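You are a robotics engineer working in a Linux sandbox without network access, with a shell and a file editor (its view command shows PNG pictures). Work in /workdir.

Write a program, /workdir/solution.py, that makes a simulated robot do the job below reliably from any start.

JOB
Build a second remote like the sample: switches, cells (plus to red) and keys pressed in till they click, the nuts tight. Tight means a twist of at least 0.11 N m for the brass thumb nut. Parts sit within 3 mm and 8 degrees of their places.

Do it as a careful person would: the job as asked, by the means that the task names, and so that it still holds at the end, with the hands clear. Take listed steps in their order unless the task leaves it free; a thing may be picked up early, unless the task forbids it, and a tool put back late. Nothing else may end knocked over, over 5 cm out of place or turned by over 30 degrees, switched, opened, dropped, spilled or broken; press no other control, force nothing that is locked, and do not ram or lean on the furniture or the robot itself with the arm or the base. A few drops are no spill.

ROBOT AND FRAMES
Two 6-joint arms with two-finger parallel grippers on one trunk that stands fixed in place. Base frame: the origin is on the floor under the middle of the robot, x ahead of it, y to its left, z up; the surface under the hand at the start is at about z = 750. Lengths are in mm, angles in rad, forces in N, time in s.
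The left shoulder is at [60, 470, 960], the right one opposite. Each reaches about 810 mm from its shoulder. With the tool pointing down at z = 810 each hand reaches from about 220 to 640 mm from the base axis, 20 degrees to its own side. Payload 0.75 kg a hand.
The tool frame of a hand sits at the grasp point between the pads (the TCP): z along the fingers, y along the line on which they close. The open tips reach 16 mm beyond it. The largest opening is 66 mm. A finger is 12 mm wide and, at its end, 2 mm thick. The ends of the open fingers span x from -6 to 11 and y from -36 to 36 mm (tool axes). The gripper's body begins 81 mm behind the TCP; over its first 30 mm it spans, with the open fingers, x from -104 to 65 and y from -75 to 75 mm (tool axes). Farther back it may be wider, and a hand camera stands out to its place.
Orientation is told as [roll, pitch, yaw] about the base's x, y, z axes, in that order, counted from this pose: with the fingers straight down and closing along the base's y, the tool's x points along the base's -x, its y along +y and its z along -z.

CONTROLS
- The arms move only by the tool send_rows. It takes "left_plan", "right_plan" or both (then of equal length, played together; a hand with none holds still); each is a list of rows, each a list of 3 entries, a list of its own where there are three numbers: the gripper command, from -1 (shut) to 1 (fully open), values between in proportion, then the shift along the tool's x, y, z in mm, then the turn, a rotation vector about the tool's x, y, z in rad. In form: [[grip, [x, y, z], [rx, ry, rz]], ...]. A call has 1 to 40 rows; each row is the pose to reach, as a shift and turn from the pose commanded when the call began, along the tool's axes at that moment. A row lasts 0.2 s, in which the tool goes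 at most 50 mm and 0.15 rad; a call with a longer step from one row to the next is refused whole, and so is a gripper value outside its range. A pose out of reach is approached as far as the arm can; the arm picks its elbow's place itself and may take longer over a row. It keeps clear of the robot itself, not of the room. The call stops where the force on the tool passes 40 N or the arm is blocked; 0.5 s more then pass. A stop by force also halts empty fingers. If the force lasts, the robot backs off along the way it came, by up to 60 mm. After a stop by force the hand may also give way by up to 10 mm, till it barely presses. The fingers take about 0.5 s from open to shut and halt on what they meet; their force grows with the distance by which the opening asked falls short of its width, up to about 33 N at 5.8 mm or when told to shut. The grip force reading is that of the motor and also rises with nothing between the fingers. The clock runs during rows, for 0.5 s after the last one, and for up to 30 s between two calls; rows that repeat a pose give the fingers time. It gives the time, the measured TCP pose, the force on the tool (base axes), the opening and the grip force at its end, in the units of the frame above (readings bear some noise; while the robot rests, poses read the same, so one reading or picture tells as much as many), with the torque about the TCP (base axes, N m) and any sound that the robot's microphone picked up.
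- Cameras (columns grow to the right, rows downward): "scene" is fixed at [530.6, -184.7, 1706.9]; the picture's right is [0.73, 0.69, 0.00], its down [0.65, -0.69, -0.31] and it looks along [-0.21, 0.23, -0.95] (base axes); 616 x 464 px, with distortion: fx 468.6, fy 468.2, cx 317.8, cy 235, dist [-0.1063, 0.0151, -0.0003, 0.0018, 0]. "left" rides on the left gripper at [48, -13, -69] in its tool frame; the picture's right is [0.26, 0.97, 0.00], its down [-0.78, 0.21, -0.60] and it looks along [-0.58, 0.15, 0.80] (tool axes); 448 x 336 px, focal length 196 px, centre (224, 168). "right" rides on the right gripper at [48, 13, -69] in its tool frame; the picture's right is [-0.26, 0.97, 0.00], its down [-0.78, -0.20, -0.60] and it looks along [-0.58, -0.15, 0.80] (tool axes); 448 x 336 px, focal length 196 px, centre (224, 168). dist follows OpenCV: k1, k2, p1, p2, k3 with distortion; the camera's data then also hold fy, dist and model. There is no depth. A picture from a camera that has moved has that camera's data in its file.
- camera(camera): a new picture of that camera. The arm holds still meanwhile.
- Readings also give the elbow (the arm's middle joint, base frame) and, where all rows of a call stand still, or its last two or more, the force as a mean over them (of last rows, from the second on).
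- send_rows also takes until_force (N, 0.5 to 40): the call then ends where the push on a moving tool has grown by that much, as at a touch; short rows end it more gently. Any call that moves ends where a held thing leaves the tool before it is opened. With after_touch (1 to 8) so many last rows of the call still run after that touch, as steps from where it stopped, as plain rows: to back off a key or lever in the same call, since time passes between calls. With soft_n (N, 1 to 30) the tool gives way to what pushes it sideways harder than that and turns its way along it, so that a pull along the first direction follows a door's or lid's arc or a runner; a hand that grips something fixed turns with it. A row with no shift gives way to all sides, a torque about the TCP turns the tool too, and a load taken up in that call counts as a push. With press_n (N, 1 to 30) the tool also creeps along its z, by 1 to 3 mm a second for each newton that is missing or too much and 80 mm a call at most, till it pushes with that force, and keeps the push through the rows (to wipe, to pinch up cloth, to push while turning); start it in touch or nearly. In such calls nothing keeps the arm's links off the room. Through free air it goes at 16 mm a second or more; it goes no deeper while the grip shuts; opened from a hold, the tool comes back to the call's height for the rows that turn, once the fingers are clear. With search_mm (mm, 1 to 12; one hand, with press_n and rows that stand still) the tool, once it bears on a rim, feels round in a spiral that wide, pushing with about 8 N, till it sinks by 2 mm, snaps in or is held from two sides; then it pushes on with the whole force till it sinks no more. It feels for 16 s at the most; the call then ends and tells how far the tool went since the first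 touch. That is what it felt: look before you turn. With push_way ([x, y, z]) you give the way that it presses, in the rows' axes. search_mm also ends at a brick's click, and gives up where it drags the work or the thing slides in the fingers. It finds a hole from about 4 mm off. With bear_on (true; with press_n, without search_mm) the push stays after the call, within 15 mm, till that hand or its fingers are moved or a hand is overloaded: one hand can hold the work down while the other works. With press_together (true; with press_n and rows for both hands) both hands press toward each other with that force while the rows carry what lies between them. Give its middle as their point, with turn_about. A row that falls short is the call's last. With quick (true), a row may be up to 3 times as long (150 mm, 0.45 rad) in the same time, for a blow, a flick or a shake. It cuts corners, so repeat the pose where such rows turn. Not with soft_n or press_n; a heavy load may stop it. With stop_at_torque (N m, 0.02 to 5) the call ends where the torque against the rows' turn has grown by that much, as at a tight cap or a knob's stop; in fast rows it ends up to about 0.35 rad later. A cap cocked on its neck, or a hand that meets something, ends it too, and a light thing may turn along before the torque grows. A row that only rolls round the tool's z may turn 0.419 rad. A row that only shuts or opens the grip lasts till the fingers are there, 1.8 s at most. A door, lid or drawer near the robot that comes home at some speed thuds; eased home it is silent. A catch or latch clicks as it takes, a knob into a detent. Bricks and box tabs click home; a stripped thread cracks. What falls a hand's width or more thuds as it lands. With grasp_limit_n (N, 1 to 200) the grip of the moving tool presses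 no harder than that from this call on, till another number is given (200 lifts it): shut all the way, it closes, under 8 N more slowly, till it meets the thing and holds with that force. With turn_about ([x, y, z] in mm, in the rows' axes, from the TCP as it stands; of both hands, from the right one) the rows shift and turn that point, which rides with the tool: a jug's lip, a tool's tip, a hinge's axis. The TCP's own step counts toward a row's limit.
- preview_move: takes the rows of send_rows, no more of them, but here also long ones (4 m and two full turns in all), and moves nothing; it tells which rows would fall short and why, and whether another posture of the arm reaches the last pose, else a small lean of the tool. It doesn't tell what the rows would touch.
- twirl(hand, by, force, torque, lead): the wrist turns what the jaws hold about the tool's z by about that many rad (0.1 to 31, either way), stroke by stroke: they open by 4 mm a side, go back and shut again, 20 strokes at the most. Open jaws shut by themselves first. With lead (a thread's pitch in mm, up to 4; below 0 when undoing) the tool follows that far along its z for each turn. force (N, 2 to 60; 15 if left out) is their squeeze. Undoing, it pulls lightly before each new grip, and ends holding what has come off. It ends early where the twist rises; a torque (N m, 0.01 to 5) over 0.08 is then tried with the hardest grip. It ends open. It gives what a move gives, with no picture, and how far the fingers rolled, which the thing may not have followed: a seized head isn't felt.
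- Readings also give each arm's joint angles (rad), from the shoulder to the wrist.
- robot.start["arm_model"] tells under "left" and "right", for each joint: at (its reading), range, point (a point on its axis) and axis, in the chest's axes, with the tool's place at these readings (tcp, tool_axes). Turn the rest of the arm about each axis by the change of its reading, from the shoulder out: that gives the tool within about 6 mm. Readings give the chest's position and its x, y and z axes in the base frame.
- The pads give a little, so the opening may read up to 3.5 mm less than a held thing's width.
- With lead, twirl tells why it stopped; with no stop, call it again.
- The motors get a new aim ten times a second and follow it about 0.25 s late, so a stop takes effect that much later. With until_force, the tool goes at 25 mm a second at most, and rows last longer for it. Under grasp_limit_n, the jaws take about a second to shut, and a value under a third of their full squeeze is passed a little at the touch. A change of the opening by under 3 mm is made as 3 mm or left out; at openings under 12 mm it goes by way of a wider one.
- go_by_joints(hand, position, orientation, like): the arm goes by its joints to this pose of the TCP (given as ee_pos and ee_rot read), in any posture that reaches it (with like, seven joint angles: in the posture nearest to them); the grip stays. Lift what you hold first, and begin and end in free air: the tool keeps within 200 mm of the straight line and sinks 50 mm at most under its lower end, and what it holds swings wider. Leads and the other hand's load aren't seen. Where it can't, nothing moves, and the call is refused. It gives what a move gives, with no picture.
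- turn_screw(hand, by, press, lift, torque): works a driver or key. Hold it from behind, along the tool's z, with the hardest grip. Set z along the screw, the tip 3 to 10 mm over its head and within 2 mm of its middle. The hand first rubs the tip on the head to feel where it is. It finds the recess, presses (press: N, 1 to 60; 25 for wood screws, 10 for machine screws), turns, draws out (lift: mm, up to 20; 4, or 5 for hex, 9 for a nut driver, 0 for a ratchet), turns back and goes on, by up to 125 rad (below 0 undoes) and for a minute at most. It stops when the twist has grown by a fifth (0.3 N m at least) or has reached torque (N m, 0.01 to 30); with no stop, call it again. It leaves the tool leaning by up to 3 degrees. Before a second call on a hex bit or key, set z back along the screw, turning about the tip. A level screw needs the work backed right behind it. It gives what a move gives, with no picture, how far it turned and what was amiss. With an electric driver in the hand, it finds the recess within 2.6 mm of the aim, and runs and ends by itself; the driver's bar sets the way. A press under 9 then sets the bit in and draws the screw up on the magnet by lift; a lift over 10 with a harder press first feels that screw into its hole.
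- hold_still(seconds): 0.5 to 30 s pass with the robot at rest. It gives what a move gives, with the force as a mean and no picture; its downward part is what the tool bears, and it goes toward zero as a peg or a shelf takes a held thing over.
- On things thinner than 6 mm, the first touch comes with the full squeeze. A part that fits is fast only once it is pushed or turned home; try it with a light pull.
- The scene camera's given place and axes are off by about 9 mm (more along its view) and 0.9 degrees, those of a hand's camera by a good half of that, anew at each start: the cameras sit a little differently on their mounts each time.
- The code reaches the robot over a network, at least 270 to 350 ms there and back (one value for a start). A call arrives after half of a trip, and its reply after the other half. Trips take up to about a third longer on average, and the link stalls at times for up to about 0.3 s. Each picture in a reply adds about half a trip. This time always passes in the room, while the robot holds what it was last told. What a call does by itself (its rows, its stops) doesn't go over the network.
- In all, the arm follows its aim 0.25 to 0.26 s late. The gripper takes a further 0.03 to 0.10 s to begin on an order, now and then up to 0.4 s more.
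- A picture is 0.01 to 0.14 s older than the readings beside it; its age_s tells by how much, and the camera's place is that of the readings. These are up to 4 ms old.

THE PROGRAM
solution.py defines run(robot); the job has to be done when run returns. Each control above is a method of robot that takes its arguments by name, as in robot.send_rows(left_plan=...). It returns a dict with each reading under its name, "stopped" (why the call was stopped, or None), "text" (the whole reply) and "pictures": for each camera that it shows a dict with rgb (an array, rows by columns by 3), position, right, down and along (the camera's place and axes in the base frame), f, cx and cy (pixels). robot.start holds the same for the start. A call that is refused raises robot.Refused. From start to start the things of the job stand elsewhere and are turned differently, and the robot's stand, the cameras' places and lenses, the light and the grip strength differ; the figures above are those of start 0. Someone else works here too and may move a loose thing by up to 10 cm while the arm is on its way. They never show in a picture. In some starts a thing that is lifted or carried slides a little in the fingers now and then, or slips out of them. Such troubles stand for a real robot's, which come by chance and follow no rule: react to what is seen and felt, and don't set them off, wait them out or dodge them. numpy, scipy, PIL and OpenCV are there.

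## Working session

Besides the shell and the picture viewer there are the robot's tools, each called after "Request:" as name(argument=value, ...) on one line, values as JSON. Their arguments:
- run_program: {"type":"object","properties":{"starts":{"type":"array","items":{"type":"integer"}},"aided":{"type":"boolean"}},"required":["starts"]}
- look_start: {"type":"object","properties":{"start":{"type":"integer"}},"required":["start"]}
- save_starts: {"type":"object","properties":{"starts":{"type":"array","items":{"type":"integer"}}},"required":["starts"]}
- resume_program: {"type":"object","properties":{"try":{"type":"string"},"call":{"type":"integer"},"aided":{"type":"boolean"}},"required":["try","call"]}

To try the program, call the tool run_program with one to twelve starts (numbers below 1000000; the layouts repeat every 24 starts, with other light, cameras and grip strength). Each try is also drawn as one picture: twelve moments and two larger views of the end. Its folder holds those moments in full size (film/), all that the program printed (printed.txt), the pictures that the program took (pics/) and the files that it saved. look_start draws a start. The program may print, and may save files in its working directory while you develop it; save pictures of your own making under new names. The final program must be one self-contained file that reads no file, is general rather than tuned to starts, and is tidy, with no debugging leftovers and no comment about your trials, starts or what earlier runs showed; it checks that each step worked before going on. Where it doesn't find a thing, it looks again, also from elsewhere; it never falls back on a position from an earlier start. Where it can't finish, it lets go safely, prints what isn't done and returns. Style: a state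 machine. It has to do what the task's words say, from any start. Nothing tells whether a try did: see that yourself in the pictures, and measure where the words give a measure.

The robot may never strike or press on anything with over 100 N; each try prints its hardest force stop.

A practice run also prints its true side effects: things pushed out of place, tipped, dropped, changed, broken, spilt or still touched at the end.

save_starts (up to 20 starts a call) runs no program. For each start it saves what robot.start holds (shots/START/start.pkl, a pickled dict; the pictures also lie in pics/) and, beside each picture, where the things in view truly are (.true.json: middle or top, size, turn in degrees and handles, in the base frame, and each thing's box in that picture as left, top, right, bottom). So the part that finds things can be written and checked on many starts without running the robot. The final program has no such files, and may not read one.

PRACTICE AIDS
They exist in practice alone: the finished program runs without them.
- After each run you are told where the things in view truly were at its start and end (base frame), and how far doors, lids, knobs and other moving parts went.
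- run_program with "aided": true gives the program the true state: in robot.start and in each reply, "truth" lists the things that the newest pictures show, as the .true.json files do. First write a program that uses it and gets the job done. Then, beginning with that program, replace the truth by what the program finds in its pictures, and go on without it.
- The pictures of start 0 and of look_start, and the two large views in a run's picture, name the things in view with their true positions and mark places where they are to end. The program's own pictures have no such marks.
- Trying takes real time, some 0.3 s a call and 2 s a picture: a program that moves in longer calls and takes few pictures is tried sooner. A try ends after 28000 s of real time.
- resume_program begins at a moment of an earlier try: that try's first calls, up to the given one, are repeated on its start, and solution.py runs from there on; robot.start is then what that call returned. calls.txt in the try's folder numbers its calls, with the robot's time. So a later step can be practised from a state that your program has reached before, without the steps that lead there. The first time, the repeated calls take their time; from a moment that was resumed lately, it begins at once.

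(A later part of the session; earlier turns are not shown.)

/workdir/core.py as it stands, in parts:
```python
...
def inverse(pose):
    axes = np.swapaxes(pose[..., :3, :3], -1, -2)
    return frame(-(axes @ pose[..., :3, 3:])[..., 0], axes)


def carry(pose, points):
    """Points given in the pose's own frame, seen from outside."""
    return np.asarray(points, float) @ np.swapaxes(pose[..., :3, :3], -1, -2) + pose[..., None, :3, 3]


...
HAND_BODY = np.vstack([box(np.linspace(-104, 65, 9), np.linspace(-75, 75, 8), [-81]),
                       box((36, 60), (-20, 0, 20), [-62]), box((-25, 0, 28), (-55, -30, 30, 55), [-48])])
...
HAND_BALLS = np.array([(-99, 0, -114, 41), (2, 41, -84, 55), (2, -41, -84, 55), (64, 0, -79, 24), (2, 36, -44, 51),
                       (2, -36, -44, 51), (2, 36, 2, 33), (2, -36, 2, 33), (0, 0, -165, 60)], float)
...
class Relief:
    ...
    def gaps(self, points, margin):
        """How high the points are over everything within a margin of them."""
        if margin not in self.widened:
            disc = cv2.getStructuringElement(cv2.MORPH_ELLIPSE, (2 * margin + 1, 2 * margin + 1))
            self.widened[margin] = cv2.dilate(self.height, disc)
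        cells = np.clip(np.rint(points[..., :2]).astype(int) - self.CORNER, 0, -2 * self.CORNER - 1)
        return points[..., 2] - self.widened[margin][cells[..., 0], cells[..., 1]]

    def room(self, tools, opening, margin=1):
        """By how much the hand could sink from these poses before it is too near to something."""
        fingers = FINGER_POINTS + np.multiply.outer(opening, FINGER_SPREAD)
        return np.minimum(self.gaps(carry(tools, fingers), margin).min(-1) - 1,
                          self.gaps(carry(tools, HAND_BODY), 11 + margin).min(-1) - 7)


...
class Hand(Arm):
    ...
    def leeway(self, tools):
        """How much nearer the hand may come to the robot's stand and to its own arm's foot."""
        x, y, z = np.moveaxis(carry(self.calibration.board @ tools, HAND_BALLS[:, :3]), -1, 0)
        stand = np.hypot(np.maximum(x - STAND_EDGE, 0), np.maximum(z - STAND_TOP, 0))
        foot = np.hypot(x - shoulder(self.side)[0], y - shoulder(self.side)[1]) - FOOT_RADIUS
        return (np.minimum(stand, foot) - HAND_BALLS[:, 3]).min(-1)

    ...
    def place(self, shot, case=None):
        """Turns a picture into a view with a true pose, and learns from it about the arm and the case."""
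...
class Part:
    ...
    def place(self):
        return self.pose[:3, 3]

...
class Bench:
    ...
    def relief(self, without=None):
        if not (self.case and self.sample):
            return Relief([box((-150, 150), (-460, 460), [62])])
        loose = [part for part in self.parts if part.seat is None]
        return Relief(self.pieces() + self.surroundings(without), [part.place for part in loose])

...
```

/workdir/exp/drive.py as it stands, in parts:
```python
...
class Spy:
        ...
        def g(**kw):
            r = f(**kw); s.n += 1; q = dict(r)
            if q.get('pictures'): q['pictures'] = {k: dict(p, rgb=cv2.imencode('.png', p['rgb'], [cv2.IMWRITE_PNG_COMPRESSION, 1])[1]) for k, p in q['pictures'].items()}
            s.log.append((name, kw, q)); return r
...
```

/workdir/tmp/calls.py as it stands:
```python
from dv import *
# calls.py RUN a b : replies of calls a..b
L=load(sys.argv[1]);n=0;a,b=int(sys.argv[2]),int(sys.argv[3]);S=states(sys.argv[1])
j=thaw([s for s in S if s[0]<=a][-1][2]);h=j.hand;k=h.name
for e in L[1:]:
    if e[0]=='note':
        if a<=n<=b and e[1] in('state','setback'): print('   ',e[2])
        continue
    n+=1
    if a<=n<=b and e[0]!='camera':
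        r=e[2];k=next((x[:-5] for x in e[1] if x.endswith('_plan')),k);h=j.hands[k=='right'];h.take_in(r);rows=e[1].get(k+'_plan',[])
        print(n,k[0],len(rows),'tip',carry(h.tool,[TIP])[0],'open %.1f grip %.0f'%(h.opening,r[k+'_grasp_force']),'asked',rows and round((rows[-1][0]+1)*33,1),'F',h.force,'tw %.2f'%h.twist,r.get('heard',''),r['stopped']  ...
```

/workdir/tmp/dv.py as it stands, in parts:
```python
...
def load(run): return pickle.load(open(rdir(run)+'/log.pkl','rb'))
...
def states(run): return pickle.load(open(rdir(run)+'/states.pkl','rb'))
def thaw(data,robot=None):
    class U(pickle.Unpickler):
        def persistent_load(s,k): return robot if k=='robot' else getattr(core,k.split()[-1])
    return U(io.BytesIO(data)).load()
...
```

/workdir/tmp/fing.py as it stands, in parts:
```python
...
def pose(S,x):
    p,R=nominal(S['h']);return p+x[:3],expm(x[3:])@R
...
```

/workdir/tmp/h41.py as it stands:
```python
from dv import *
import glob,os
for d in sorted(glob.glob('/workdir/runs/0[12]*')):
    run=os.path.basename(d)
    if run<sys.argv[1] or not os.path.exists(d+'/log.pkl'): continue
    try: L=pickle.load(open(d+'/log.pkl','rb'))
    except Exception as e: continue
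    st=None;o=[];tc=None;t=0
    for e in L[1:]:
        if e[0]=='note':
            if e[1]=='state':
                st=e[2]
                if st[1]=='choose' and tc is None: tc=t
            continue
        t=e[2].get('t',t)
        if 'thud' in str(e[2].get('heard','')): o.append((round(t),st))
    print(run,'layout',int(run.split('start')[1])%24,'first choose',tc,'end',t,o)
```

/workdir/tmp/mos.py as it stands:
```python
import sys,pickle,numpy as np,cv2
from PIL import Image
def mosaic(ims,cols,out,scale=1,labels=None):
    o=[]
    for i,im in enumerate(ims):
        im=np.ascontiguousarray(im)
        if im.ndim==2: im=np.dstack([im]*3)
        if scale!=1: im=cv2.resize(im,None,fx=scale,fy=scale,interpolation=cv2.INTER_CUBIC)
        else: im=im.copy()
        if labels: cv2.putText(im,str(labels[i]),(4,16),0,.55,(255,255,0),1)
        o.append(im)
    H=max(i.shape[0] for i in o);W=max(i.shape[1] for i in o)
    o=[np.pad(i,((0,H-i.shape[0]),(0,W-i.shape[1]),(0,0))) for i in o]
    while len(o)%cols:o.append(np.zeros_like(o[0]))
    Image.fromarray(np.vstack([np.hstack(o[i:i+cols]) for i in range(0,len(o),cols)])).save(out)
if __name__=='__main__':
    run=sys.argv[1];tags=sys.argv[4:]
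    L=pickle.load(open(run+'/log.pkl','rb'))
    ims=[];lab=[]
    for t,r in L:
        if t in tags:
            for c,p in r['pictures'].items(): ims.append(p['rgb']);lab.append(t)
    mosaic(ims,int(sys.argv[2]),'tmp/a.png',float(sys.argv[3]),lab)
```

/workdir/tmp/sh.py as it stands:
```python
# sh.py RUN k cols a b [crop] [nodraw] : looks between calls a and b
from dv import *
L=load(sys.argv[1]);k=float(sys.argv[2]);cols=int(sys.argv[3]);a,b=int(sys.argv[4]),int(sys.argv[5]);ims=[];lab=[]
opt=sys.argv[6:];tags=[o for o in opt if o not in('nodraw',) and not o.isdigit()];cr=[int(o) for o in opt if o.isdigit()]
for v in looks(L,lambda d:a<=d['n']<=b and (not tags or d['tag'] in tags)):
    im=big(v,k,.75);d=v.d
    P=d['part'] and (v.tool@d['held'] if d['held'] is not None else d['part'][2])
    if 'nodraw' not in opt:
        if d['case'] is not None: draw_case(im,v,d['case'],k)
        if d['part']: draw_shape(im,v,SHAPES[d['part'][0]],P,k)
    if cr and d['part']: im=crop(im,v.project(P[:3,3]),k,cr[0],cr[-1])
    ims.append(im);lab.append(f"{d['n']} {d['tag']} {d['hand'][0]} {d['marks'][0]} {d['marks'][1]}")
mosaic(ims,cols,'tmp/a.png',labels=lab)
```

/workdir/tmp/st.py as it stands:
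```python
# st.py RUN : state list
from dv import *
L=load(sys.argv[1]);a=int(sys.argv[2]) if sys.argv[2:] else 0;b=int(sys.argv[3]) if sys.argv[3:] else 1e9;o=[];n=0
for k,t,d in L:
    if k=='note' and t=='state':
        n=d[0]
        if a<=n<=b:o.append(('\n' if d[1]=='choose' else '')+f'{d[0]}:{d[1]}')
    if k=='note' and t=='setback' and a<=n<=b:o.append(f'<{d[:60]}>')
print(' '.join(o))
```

Request:
run_program(starts=[1008,1010,1019,1021,1026,1031,1027,1009])

```text
start 1008: the program ran to its end; ended at 2657 s after 1332 calls; force stops 0; side effects: none; picture: runs/029_start1008/film.png
truly, at the start (base frame, mm): clear key plate middle [434.0, -70.0, 770.0], turned -90.0 degrees; key switch middle [286.0, 24.0, 764.0], turned 84.0 degrees; key switch middle [472.0, 275.0, 764.0], turned 28.0 degrees; key switch middle [350.0, 320.0, 764.0], turned -63.0 degrees; key switch middle [473.0, 160.0, 764.0], turned -38.0 degrees; key switch middle [450.0, 343.0, 764.0], turned -15.0 degrees; key switch middle [253.0, 259.0, 759.0], turned 174.0 degrees; key switch middle [407.0, 272.0, 764.0], turned 160.0 degrees; orange cell middle [439.0, -215.0, 766.0], turned -90.0 degrees; orange cell middle [391.0, -215.0, 766.0], turned -90.0 degrees; brass thumb nut middle [361.0, -282.0, 760.0], turned -1.0 degrees; brass thumb nut middle [472.0, -267.0, 766.0], turned -160.0 degrees; blue rocker key middle [279.0, -30.0, 768.0], turned 1.0 degrees; red rocker key middle [279.0, -181.0, 768.0], turned -55.0 degrees; green rocker key middle [291.0, -262.0, 768.0], turned 156.0 degrees; black rocker key middle [355.0, 20.0, 768.0], turned -112.0 degrees
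truly, at the end (base frame, mm): clear key plate middle [395.0, 170.0, 790.0], turned -96.0 degrees; key switch middle [410.0, 152.0, 778.0], turned 84.0 degrees; key switch middle [417.0, 219.0, 778.0], turned 84.0 degrees; key switch middle [380.0, 189.0, 778.0], turned -96.0 degrees; key switch middle [406.0, 118.0, 778.0], turned -96.0 degrees; key switch middle [376.0, 155.0, 778.0], turned -96.0 degrees; key switch middle [372.0, 122.0, 778.0], turned 83.0 degrees; key switch middle [414.0, 185.0, 778.0], turned -96.0 degrees; orange cell middle [344.0, 210.0, 776.0], turned -95.0 degrees; orange cell middle [337.0, 143.0, 776.0], turned -95.0 degrees; brass thumb nut middle [403.0, 247.0, 800.0], turned -45.0 degrees; brass thumb nut middle [387.0, 94.0, 800.0], turned -176.0 degrees; blue rocker key middle [400.0, 221.0, 797.0], turned 84.0 degrees; red rocker key middle [397.0, 187.0, 797.0], turned 84.0 degrees; green rocker key middle [393.0, 154.0, 797.0], turned 84.0 degrees; black rocker key middle [390.0, 120.0, 797.0], turned -96.0 degrees
truly, parts that move: left pad reverse key slides from 0 (shut) to 2 (open) mm: -0 at the start, -0 to -0 on the way, -0 at the end; left pad outer key slides from 0 (shut) to 2 (open) mm: -0 at the start, -0 to -0 on the way, -0 at the end
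[724] take: the key is no longer under the fingers
The remote is built; its nuts held 0.17 N m and 0.19 N m

start 1010: the program ran to its end; ended at 2606 s after 1307 calls; force stops 0; side effects: none; picture: runs/029_start1010/film.png
truly, at the start (base frame, mm): clear key plate middle [434.0, -170.0, 770.0], turned -90.0 degrees; key switch middle [505.0, 267.0, 755.0], turned 14.0 degrees; key switch middle [477.0, 165.0, 764.0], turned -25.0 degrees; key switch middle [496.0, -17.0, 759.0], turned 6.0 degrees; key switch middle [290.0, 108.0, 764.0], turned -16.0 degrees; key switch middle [277.0, 340.0, 764.0], turned -165.0 degrees; key switch middle [287.0, 257.0, 764.0], turned -87.0 degrees; key switch middle [416.0, 185.0, 764.0], turned 81.0 degrees; key switch middle [273.0, 179.0, 764.0], turned 145.0 degrees; orange cell middle [439.0, -315.0, 766.0], turned -90.0 degrees; orange cell middle [391.0, -315.0, 766.0], turned -90.0 degrees; brass thumb nut middle [452.0, -366.0, 766.0], turned 81.0 degrees; brass thumb nut middle [369.0, -233.0, 766.0], turned 32.0 degrees; blue rocker key middle [368.0, -178.0, 768.0], turned 57.0 degrees; red rocker key middle [486.0, 88.0, 766.0], turned -87.0 degrees; green rocker key middle [385.0, -379.0, 765.0], turned -145.0 degrees
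truly, at the end (base frame, mm): clear key plate middle [401.0, 51.0, 790.0], turned -90.0 degrees; key switch middle [383.0, 0.0, 778.0], turned 90.0 degrees; key switch middle [383.0, 102.0, 778.0], turned -90.0 degrees; key switch middle [417.0, 34.0, 778.0], turned 90.0 degrees; key switch middle [417.0, 0.0, 778.0], turned -90.0 degrees; key switch middle [383.0, 34.0, 778.0], turned 90.0 degrees; key switch middle [417.0, 68.0, 778.0], turned -90.0 degrees; key switch middle [383.0, 68.0, 778.0], turned -90.0 degrees; orange cell middle [345.0, 85.0, 776.0], turned -89.0 degrees; orange cell middle [345.0, 17.0, 776.0], turned -89.0 degrees; brass thumb nut middle [400.0, 128.0, 800.0], turned 73.0 degrees; brass thumb nut middle [400.0, -26.0, 800.0], turned 77.0 degrees; blue rocker key middle [401.0, 102.0, 797.0], turned -91.0 degrees; red rocker key middle [401.0, 68.0, 797.0], turned -90.0 degrees; green rocker key middle [400.0, 34.0, 797.0], turned 89.0 degrees; black rocker key middle [400.0, 0.0, 797.0], turned -90.0 degrees
[469] poke: the cell does not click in
[499] tilt_in: the cell does not go in
[654] aim: the plate has slid too far in the fingers
The remote is built; its nuts held 0.21 N m and 0.20 N m

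start 1019: the program ran to its end; ended at 2836 s after 1366 calls; force stops 0; side effects: none; picture: runs/029_start1019/film.png
truly, at the start (base frame, mm): clear key plate middle [434.0, -120.0, 770.0], turned -90.0 degrees; key switch middle [282.0, 202.0, 764.0], turned 99.0 degrees; key switch middle [281.0, 376.0, 764.0], turned 98.0 degrees; key switch middle [273.0, 273.0, 764.0], turned 162.0 degrees; key switch middle [272.0, 315.0, 764.0], turned 149.0 degrees; key switch middle [288.0, 57.0, 764.0], turned 57.0 degrees; key switch middle [464.0, 146.0, 764.0], turned -23.0 degrees; key switch middle [339.0, 257.0, 764.0], turned -40.0 degrees; key switch middle [471.0, 318.0, 764.0], turned -12.0 degrees; orange cell middle [439.0, -265.0, 766.0], turned -90.0 degrees; orange cell middle [391.0, -265.0, 766.0], turned -90.0 degrees; brass thumb nut middle [371.0, -331.0, 757.0], turned -154.0 degrees; brass thumb nut middle [285.0, -276.0, 766.0], turned 147.0 degrees; blue rocker key middle [426.0, -334.0, 764.0], turned -162.0 degrees; red rocker key middle [348.0, -236.0, 768.0], turned 25.0 degrees; green rocker key middle [282.0, -130.0, 768.0], turned -113.0 degrees
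truly, at the end (base frame, mm): clear key plate middle [399.0, 102.0, 790.0], turned -90.0 degrees; key switch middle [416.0, 118.0, 778.0], turned 90.0 degrees; key switch middle [382.0, 50.0, 778.0], turned 90.0 degrees; key switch middle [382.0, 118.0, 778.0], turned 90.0 degrees; key switch middle [382.0, 84.0, 778.0], turned -90.0 degrees; key switch middle [382.0, 152.0, 778.0], turned 90.0 degrees; key switch middle [416.0, 84.0, 778.0], turned 90.0 degrees; key switch middle [416.0, 50.0, 778.0], turned -90.0 degrees; orange cell middle [344.0, 135.0, 776.0], turned -89.0 degrees; orange cell middle [344.0, 67.0, 777.0], turned -89.0 degrees; brass thumb nut middle [400.0, 178.0, 800.0], turned 129.0 degrees; brass thumb nut middle [399.0, 24.0, 800.0], turned -112.0 degrees; blue rocker key middle [399.0, 153.0, 797.0], turned 90.0 degrees; red rocker key middle [399.0, 119.0, 797.0], turned 90.0 degrees; green rocker key middle [399.0, 85.0, 797.0], turned 90.0 degrees; black rocker key middle [399.0, 51.0, 797.0], turned 90.0 degrees
truly, parts that move: left pad reverse key slides from 0 (shut) to 2 (open) mm: -0 at the start, -0 to -0 on the way, -0 at the end
[630] aim: the key has slid too far in the fingers
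[758] make_room: no hand can take and fit the blue key
The remote is built; its nuts held 0.19 N m and 0.20 N m

start 1021: the program ran to its end; ended at 2768 s after 1340 calls; force stops 0; side effects: none; picture: runs/029_start1021/film.png
truly, at the start (base frame, mm): clear key plate middle [434.0, -70.0, 770.0], turned -90.0 degrees; key switch middle [483.0, 307.0, 763.0], turned 0.0 degrees; key switch middle [276.0, 133.0, 764.0], turned -179.0 degrees; key switch middle [428.0, 325.0, 764.0], turned -73.0 degrees; key switch middle [276.0, 388.0, 764.0], turned -163.0 degrees; key switch middle [291.0, 426.0, 764.0], turned 82.0 degrees; key switch middle [491.0, 213.0, 760.0], turned 0.0 degrees; key switch middle [300.0, 331.0, 764.0], turned -12.0 degrees; key switch middle [498.0, 99.0, 755.0], turned -100.0 degrees; orange cell middle [439.0, -215.0, 766.0], turned -90.0 degrees; orange cell middle [391.0, -215.0, 766.0], turned -90.0 degrees; brass thumb nut middle [474.0, -282.0, 757.0], turned -178.0 degrees; brass thumb nut middle [499.0, -20.0, 760.0], turned 90.0 degrees; blue rocker key middle [315.0, -265.0, 768.0], turned -87.0 degrees; red rocker key middle [499.0, 173.0, 758.0], turned -59.0 degrees; green rocker key middle [336.0, -130.0, 768.0], turned -90.0 degrees
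truly, at the end (base frame, mm): clear key plate middle [399.0, 149.0, 790.0], turned -90.0 degrees; key switch middle [416.0, 133.0, 778.0], turned -90.0 degrees; key switch middle [416.0, 201.0, 778.0], turned -90.0 degrees; key switch middle [382.0, 167.0, 778.0], turned -90.0 degrees; key switch middle [382.0, 133.0, 778.0], turned -90.0 degrees; key switch middle [382.0, 99.0, 778.0], turned -90.0 degrees; key switch middle [382.0, 201.0, 778.0], turned -90.0 degrees; key switch middle [416.0, 99.0, 778.0], turned -90.0 degrees; key switch middle [416.0, 167.0, 778.0], turned -90.0 degrees; orange cell middle [344.0, 184.0, 776.0], turned -89.0 degrees; orange cell middle [344.0, 116.0, 776.0], turned -89.0 degrees; brass thumb nut middle [398.0, 73.0, 800.0], turned -70.0 degrees; brass thumb nut middle [399.0, 227.0, 800.0], turned 129.0 degrees; blue rocker key middle [399.0, 200.0, 797.0], turned 90.0 degrees; red rocker key middle [399.0, 166.0, 797.0], turned -90.0 degrees; green rocker key middle [399.0, 132.0, 797.0], turned 90.0 degrees
The remote is built; its nuts held 0.22 N m and 0.17 N m

start 1026: the program ran to its end; ended at 2845 s after 1423 calls; force stops 0; side effects: none; picture: runs/029_start1026/film.png
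truly, at the start (base frame, mm): clear key plate middle [484.0, -120.0, 770.0], turned -90.0 degrees; key switch middle [331.0, 65.0, 764.0], turned 113.0 degrees; key switch middle [544.0, 319.0, 759.0], turned -7.0 degrees; key switch middle [330.0, 295.0, 764.0], turned 29.0 degrees; key switch middle [518.0, 94.0, 764.0], turned 160.0 degrees; key switch middle [447.0, 291.0, 764.0], turned 1.0 degrees; key switch middle [400.0, 224.0, 764.0], turned -153.0 degrees; key switch middle [340.0, 131.0, 764.0], turned -178.0 degrees; key switch middle [320.0, 255.0, 764.0], turned -165.0 degrees; orange cell middle [489.0, -265.0, 766.0], turned -90.0 degrees; orange cell middle [441.0, -265.0, 766.0], turned -90.0 degrees; brass thumb nut middle [336.0, -298.0, 766.0], turned -108.0 degrees; brass thumb nut middle [322.0, -186.0, 766.0], turned -73.0 degrees; blue rocker key middle [352.0, -133.0, 768.0], turned 99.0 degrees; red rocker key middle [537.0, 29.0, 765.0], turned -128.0 degrees; green rocker key middle [379.0, -227.0, 768.0], turned -154.0 degrees
truly, at the end (base frame, mm): clear key plate middle [451.0, 116.0, 790.0], turned -97.0 degrees; key switch middle [471.0, 131.0, 778.0], turned -98.0 degrees; key switch middle [462.0, 63.0, 778.0], turned -98.0 degrees; key switch middle [428.0, 68.0, 778.0], turned -97.0 degrees; key switch middle [475.0, 164.0, 778.0], turned -98.0 degrees; key switch middle [433.0, 101.0, 778.0], turned -98.0 degrees; key switch middle [437.0, 135.0, 778.0], turned -98.0 degrees; key switch middle [442.0, 169.0, 778.0], turned -98.0 degrees; key switch middle [466.0, 97.0, 778.0], turned -98.0 degrees; orange cell middle [402.0, 157.0, 776.0], turned -96.0 degrees; orange cell middle [393.0, 89.0, 776.0], turned -96.0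 degrees; brass thumb nut middle [462.0, 192.0, 800.0], turned -160.0 degrees; brass thumb nut middle [442.0, 40.0, 800.0], turned 37.0 degrees; blue rocker key middle [458.0, 167.0, 797.0], turned 82.0 degrees; red rocker key middle [453.0, 133.0, 797.0], turned -98.0 degrees; green rocker key middle [449.0, 100.0, 797.0], turned 83.0 degrees
[578] poke: the cell does not click in
The remote is built; its nuts held 0.19 N m and 0.20 N m

start 1031: the program ran to its end; ended at 2711 s after 1310 calls; force stops 0; side effects: none; picture: runs/029_start1031/film.png
truly, at the start (base frame, mm): clear key plate middle [484.0, -20.0, 770.0], turned -90.0 degrees; key switch middle [542.0, 189.0, 760.0], turned 0.0 degrees; key switch middle [338.0, 218.0, 764.0], turned -143.0 degrees; key switch middle [398.0, 363.0, 764.0], turned 180.0 degrees; key switch middle [482.0, 395.0, 764.0], turned 58.0 degrees; key switch middle [528.0, 303.0, 764.0], turned 6.0 degrees; key switch middle [436.0, 331.0, 764.0], turned -50.0 degrees; key switch middle [327.0, 372.0, 764.0], turned 47.0 degrees; key switch middle [341.0, 140.0, 764.0], turned 126.0 degrees; orange cell middle [489.0, -165.0, 766.0], turned -90.0 degrees; orange cell middle [441.0, -165.0, 766.0], turned -90.0 degrees; brass thumb nut middle [540.0, 1.0, 757.0], turned -93.0 degrees; brass thumb nut middle [358.0, -231.0, 760.0], turned 13.0 degrees; blue rocker key middle [346.0, -31.0, 768.0], turned -46.0 degrees; red rocker key middle [533.0, 140.0, 767.0], turned -69.0 degrees; green rocker key middle [346.0, -90.0, 768.0], turned -68.0 degrees
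truly, at the end (base frame, mm): clear key plate middle [450.0, 201.0, 790.0], turned -90.0 degrees; key switch middle [433.0, 253.0, 778.0], turned -91.0 degrees; key switch middle [433.0, 185.0, 778.0], turned -90.0 degrees; key switch middle [433.0, 151.0, 778.0], turned -91.0 degrees; key switch middle [467.0, 185.0, 778.0], turned -89.0 degrees; key switch middle [433.0, 219.0, 778.0], turned -90.0 degrees; key switch middle [467.0, 151.0, 778.0], turned -90.0 degrees; key switch middle [467.0, 219.0, 778.0], turned -91.0 degrees; orange cell middle [395.0, 236.0, 776.0], turned -90.0 degrees; orange cell middle [395.0, 168.0, 776.0], turned -90.0 degrees; brass thumb nut middle [450.0, 125.0, 800.0], turned -61.0 degrees; brass thumb nut middle [451.0, 279.0, 800.0], turned 92.0 degrees; blue rocker key middle [450.0, 252.0, 797.0], turned -90.0 degrees; red rocker key middle [450.0, 218.0, 797.0], turned 90.0 degrees; green rocker key middle [450.0, 184.0, 797.0], turned -90.0 degrees; black rocker key middle [450.0, 150.0, 797.0], turned -90.0 degrees
[608] poke: the cell does not click in
The remote is built; its nuts held 0.21 N m and 0.20 N m

start 1027: the program ran to its end; ended at 3048 s after 1553 calls; force stops 1, the hardest at 40 N; side effects: none; picture: runs/029_start1027/film.png
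truly, at the start (base frame, mm): clear key plate middle [434.0, -170.0, 770.0], turned -90.0 degrees; key switch middle [288.0, -61.0, 764.0], turned -169.0 degrees; key switch middle [487.0, 277.0, 761.0], turned 0.0 degrees; key switch middle [294.0, 95.0, 764.0], turned -141.0 degrees; key switch middle [450.0, 168.0, 764.0], turned 51.0 degrees; key switch middle [278.0, 191.0, 764.0], turned 52.0 degrees; key switch middle [346.0, 176.0, 764.0], turned 9.0 degrees; key switch middle [287.0, 7.0, 764.0], turned -105.0 degrees; key switch middle [273.0, 330.0, 764.0], turned 175.0 degrees; orange cell middle [439.0, -315.0, 766.0], turned -90.0 degrees; orange cell middle [391.0, -315.0, 766.0], turned -90.0 degrees; brass thumb nut middle [262.0, -375.0, 760.0], turned -46.0 degrees; brass thumb nut middle [375.0, -382.0, 757.0], turned 178.0 degrees; blue rocker key middle [373.0, -196.0, 768.0], turned 1.0 degrees; red rocker key middle [275.0, -285.0, 768.0], turned -36.0 degrees; green rocker key middle [271.0, -175.0, 768.0], turned 16.0 degrees
truly, at the end (base frame, mm): clear key plate middle [398.0, 52.0, 790.0], turned -90.0 degrees; key switch middle [382.0, 0.0, 778.0], turned -90.0 degrees; key switch middle [382.0, 34.0, 778.0], turned -90.0 degrees; key switch middle [416.0, 102.0, 778.0], turned -90.0 degrees; key switch middle [416.0, 34.0, 778.0], turned -90.0 degrees; key switch middle [382.0, 68.0, 778.0], turned 89.0 degrees; key switch middle [382.0, 102.0, 778.0], turned 90.0 degrees; key switch middle [416.0, 68.0, 778.0], turned 89.0 degrees; key switch middle [416.0, 0.0, 778.0], turned 90.0 degrees; orange cell middle [344.0, 85.0, 776.0], turned -89.0 degrees; orange cell middle [344.0, 17.0, 776.0], turned -89.0 degrees; brass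 thumb nut middle [399.0, 128.0, 800.0], turned 16.0 degrees; brass thumb nut middle [399.0, -26.0, 800.0], turned 167.0 degrees; blue rocker key middle [398.0, 103.0, 797.0], turned -90.0 degrees; red rocker key middle [398.0, 69.0, 797.0], turned -90.0 degrees; green rocker key middle [398.0, 35.0, 797.0], turned -90.0 degrees
[99] put_down: the right arm was stopped in row 10 (right hand): the force on the tool passed its limit at 40 N (the readings are from after the
[593] poke: the cell does not click in
[632] poke: the cell does not click in
[675] poke: the cell does not click in
[899] insert: the key does not go in
[932] aim: the key has slid too far in the fingers
[956] aim: the key has slid too far in the fingers
The remote is built; its nuts held 0.31 N m and 0.24 N m

start 1009: the program ran to its end; ended at 2618 s after 1331 calls; force stops 0; side effects: none; picture: runs/029_start1009/film.png
truly, at the start (base frame, mm): clear key plate middle [384.0, -120.0, 770.0], turned -90.0 degrees; key switch middle [211.0, -32.0, 761.0], turned -180.0 degrees; key switch middle [224.0, 231.0, 764.0], turned -172.0 degrees; key switch middle [224.0, 341.0, 764.0], turned 146.0 degrees; key switch middle [296.0, -43.0, 764.0], turned 30.0 degrees; key switch middle [282.0, 266.0, 764.0], turned 139.0 degrees; key switch middle [401.0, 234.0, 764.0], turned -95.0 degrees; key switch middle [248.0, 97.0, 764.0], turned -148.0 degrees; key switch middle [245.0, 182.0, 764.0], turned -143.0 degrees; orange cell middle [389.0, -265.0, 766.0], turned -90.0 degrees; orange cell middle [341.0, -265.0, 766.0], turned -90.0 degrees; brass thumb nut middle [221.0, -293.0, 766.0], turned 106.0 degrees; brass thumb nut middle [289.0, -232.0, 766.0], turned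 -167.0 degrees; blue rocker key middle [256.0, -112.0, 768.0], turned -145.0 degrees; red rocker key middle [229.0, 48.0, 768.0], turned -48.0 degrees; green rocker key middle [439.0, -285.0, 759.0], turned -176.0 degrees
truly, at the end (base frame, mm): clear key plate middle [349.0, 101.0, 790.0], turned -90.0 degrees; key switch middle [366.0, 50.0, 778.0], turned -91.0 degrees; key switch middle [332.0, 50.0, 778.0], turned -90.0 degrees; key switch middle [366.0, 84.0, 778.0], turned 89.0 degrees; key switch middle [332.0, 84.0, 778.0], turned 90.0 degrees; key switch middle [332.0, 118.0, 778.0], turned 90.0 degrees; key switch middle [366.0, 118.0, 778.0], turned 90.0 degrees; key switch middle [332.0, 152.0, 778.0], turned 90.0 degrees; orange cell middle [294.0, 135.0, 776.0], turned -89.0 degrees; orange cell middle [294.0, 67.0, 776.0], turned -89.0 degrees; brass thumb nut middle [349.0, 178.0, 800.0], turned 132.0 degrees; brass thumb nut middle [349.0, 24.0, 800.0], turned 148.0 degrees; blue rocker key middle [349.0, 152.0, 797.0], turned -89.0 degrees; red rocker key middle [349.0, 118.0, 797.0], turned -90.0 degrees; green rocker key middle [350.0, 84.0, 797.0], turned 90.0 degrees; black rocker key middle [350.0, 50.0, 797.0], turned -90.0 degrees
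[442] insert: the switch does not go in
The remote is built; its nuts held 0.20 N m and 0.21 N m
```

```bash
cd /workdir; python3 tmp/st.py 029_start1027 80 130; python3 tmp/calls.py 029_start1027 88 104 | cut -c1-330; python3 tmp/sh.py 029_start1027 1.6 5 82 125 inspect take put_down 340 280; cd tmp; python3 h41.py 029
```

```text
83:choose 85:inspect 89:take 95:put_down <put_down: the right arm was stopped in row 10 (right hand): > 99:recover 101:set_aside 101:put_down 108:inspect 
112:choose 114:inspect 118:take 126:put_down
88 r 17 tip [-113.99 -433.57   43.13] open 66.1 grip 0 asked 66.0 F [ 0.   0.6 -1.1] tw 0.03  
    (89, 'take')
90 r 12 tip [-110.53 -429.39   21.95] open 29.0 grip 0 asked 28.5 F [-0.1  0.1  0.6] tw 0.00  
92 r 5 tip [-112.75 -428.82    7.34] open 29.0 grip 0 asked 28.5 F [ 0.9 -0.6 -1.1] tw 0.01  
93 r 6 tip [-113.14 -427.61    1.28] open 29.0 grip 0 asked 28.5 F [0.8 0.3 0. ] tw 0.02  
94 r 3 tip [-112.58 -427.22    1.39] open 18.2 grip 25 asked 0.0 F [ 0.32 -0.27 -0.21] tw 0.04  
95 r 7 tip [-107.19 -429.63   22.25] open 18.2 grip 26 asked 0.0 F [ 2.4 -0.3 -1.1] tw 0.05  
    (95, 'put_down')
96 r 19 tip [ -38.46 -349.4    25.05] open 18.2 grip 25 asked 0.0 F [-1.6 -0.7 -1.2] tw -0.00  
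98 r 7 tip [ -35.84 -349.57   27.16] open 18.2 grip 25 asked 0.0 F [-12.9  -4.6  21.7] tw -0.30  
99 r 11 tip [ -35.65 -349.79   27.45] open 18.2 grip 25 asked 0.0 F [-3.4 -0.8  3.6] tw -0.08  stopped in row 10 (right hand): the force on the tool passed its limit at 40 N (the readings are from after the stop); the commanded pose is now the measured one
    put_down: the right arm was stopped in row 10 (right hand): the force on the tool passed its limit at 40 N (the readings are from after the stop); the commanded pose is now the measured one
    (99, 'recover')
100 r 1 tip [ -35.96 -349.8    27.44] open 18.2 grip 25 asked 0.0 F [-1.2 -0.3 -2.5] tw 0.03  
101 r 8 tip [ -34.06 -349.67   51.79] open 18.2 grip 25 asked 0.0 F [ 0.9 -0.7 -0.2] tw -0.02  
    (101, 'set_aside')
    (101, 'put_down')
102 r 31 tip [  -7.72 -130.24   31.26] open 18.2 grip 25 asked 0.0 F [0.  0.2 0.1] tw 0.00  
104 r 6 tip [  -5.25 -132.77   17.42] open 18.2 grip 25 asked 0.0 F [-0.2 -0.7 -1.3] tw -0.00  
029_start1008 layout 0 first choose 178.5 end 2657.2 []
029_start1009 layout 1 first choose 177.5 end 2617.4 []
029_start1010 layout 2 first choose 189.3 end 2606.1 []
029_start1019 layout 11 first choose 188.6 end 2836.2 []
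029_start1021 layout 13 first choose 192.3 end 2768.2 []
029_start1026 layout 18 first choose 193.1 end 2844.7 []
029_start1027 layout 19 first choose 172.4 end 3048.1 []
029_start1031 layout 23 first choose 195.5 end 2710.6 []
```

View /workdir/tmp/a.png

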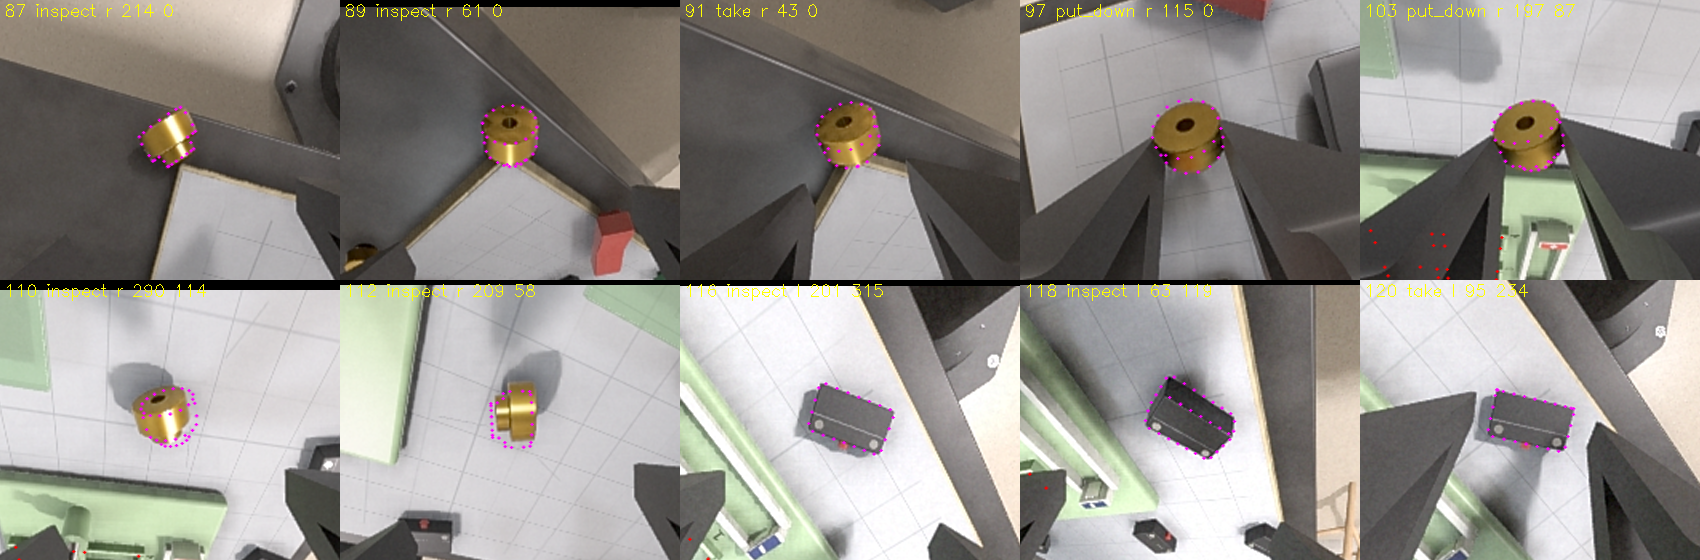

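```bash
cd /workdir/tmp && cat > h55.py <<'E'
from dv import *
run='029_start1027';L=load(run);S=states(run)
j=thaw(next(s for s in S if s[0]==99)[2]);h=j.hand;t=h.tool
print(t,h.joints,'board',h.calibration.state[:4]);goal=j.plan.goal@inverse(j.held);print('goal',goal)
r=j.bench.relief(j.part);print('room',r.room(t,20),r.room(goal,28.5,3),'leeway',h.leeway(t),h.leeway(goal))
B=carry(t,HAND_BODY);g=r.gaps(B,12);k=np.argsort(g)[:5];print(B[k],g[k],HAND_BODY[k])
print('balls',carry(t,HAND_BALLS[:,:3]))
print('cam',(t@h.mount)[:3,3])
C=[e for e in L if e[0]!='note']
for n in(96,98,99):print(C[n][2]['right_ft_force'],C[n][2]['right_ft_torque'],C[n][2]['right_ee_pos'])
print([(p.shape.name,p.place.round()) for p in j.bench.parts if p.place[1]<-200])
E
python3 h55.py; cd ..; python3 tmp/sh.py 029_start1027 1.6 2 96 104 put_down nodraw; ls runs/029_start1027/film
```

```text
[[  -0.51    0.     -0.86  -19.66]
 [   0.      1.     -0.   -349.7 ]
 [   0.86   -0.     -0.51   31.56]
 [   0.      0.      0.      1.  ]] [0.38 0.93 1.39 0.25 1.83 0.32] board [365.58  55.94 758.7    0.01]
goal [[  -0.5     0.     -0.87  -21.94]
 [   0.      1.     -0.   -350.02]
 [   0.87   -0.     -0.5    14.9 ]
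 [   0.      0.      0.      1.  ]]
room -24.413150550682538 -55.21520314381959 leeway 147.31522186126318 144.9906921288778
[[ 102.94 -275.05  -17.41]
 [ 102.91 -296.48  -17.34]
 [ 102.88 -317.91  -17.26]
 [ 102.85 -339.33  -17.19]
 [ 102.82 -360.76  -17.12]] [-17.41 -17.34 -17.26 -17.19 -17.12] [[-104.     75.    -81.  ]
 [-104.     53.57  -81.  ]
 [-104.     32.14  -81.  ]
 [-104.     10.71  -81.  ]
 [-104.    -10.71  -81.  ]]
balls [[ 128.77 -350.01    3.86]
 [  51.84 -308.65   75.65]
 [  51.73 -390.65   75.93]
 [  16.1  -349.43  126.74]
 [  17.34 -313.67   55.43]
 [  17.23 -385.67   55.68]
 [ -22.34 -313.7    32.15]
 [ -22.44 -385.7    32.4 ]
 [ 122.66 -349.62  115.05]]
cam [  12.21 -338.95  103.86]
[-1.6, -0.7, -1.2] [0.07, -0.11, -0.05] [348.9, -302.0, 790.0]
[-12.9, -4.6, 21.7] [0.2, -2.55, -0.55] [352.3, -302.3, 786.1]
[-3.4, -0.8, 3.6] [0.03, -0.75, -0.1] [352.5, -302.5, 786.4]
[('key', array([  -1., -246.,    8.])), ('nut', array([   2., -432.,   -2.])), ('nut', array([ -39., -349.,   23.])), ('key', array([-103., -224.,    8.])), ('cell', array([  65., -365.,    7.])), ('cell', array([  16., -365.,    7.])), ('plate', array([  60., -220.,   11.])), ('key', array([ -99., -335.,    8.])), ('key', array([ -32., -300.,    8.]))]
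00_0s.png
01_55s.png
02_135s.png
03_277s.png
04_432s.png
05_661s.png
06_1011s.png
07_1245s.png
08_1538s.png
09_1906s.png
10_2475s.png
11_3048s.png
```

View /workdir/runs/029_start1027/film.png

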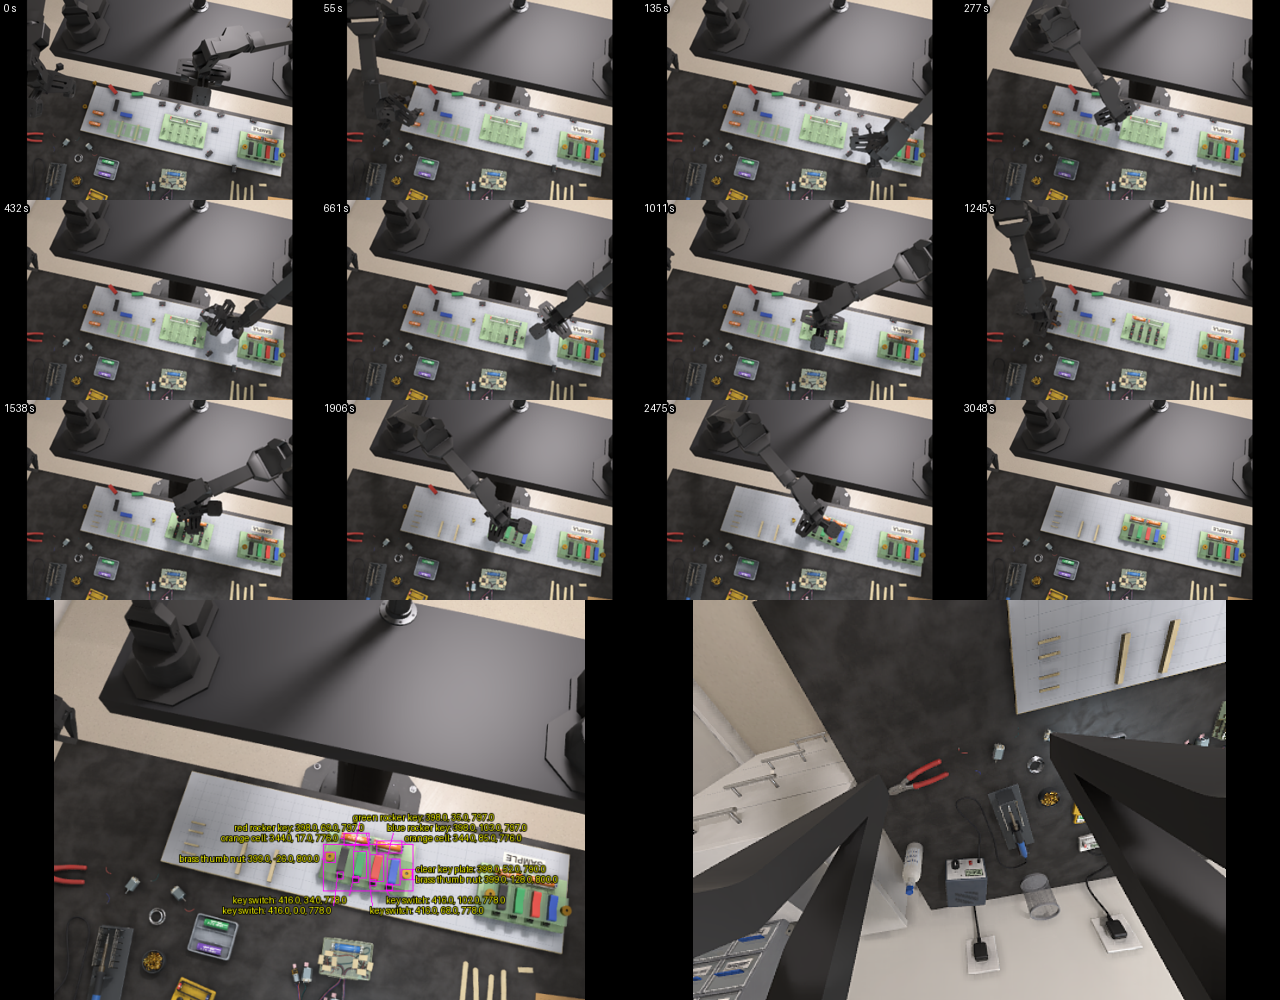

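```bash
cd /workdir/tmp && cat > h56.py <<'E'
from dv import *
run='029_start1027';L=load(run);S=states(run)
for n0,nm in((89,'take'),(95,'put_down')):
    j=thaw(next(s for s in S if s[0]==n0 and s[1]==nm)[2]);h=j.hand;p=j.plan;r=j.bench.relief(j.part)
    t=p.goal@p.grip;print(nm,'planned tool at goal z',t[:3,2],'x',t[:3,0],t[:3,3],r.room(t,28.5,3),'part up',p.goal[2,:3], 'take tool',(j.part.pose@p.grip)[:3,2],'part axis',j.part.pose[:3,2],p.seat)
    if j.held is not None:
        t=p.goal@inverse(j.held);print('  with held',t[:3,2],t[:3,3],r.room(t,28.5,3))
E
python3 h56.py
```

```text
take planned tool at goal z [-0.64 -0.   -0.77] x [-0.77  0.    0.64] [ -25.47 -350.     20.93] 6.901015658669033 part up [0.09 0.33 0.94] take tool [ 0.08  0.34 -0.94] part axis [-0.68 -0.7   0.22] None
put_down planned tool at goal z [-0.64 -0.   -0.77] x [-0.77  0.    0.64] [ -25.47 -350.     20.93] 6.901015658669033 part up [0.09 0.33 0.94] take tool [ 0.08  0.34 -0.94] part axis [-0.68 -0.7   0.22] None
  with held [-0.64  0.   -0.77] [ -24.9 -350.    20.2] 6.1488905553488795
```

```bash
cd /workdir && python3 tmp/st.py 029_start1027 830 1010 | cut -c1-900; python3 tmp/sh.py 029_start1027 1.5 6 836 1000 take bring aim put_down 280 260
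```

```text
831:confirm 831:record 
831:choose 832:inspect 838:take 844:bring 846:aim 850:insert 853:aim 857:insert 861:aim 866:insert 869:aim 872:insert 875:aim 881:insert 884:aim 886:insert 889:aim 896:insert <insert: the key does not go in> 899:recover 901:set_aside 901:put_down 908:inspect 912:take 918:bring 921:aim 929:insert 932:aim <aim: the key has slid too far in the fingers> 932:recover 934:set_aside 934:put_down 941:inspect 945:take 953:bring 956:aim <aim: the key has slid too far in the fingers> 956:recover 958:set_aside 958:put_down 965:inspect 971:take 977:bring 979:aim 984:insert 987:aim 991:insert 993:press 994:release 997:confirm 997:record 
997:choose 997:inspect 1001:take 1007:bring 1009:aim
```

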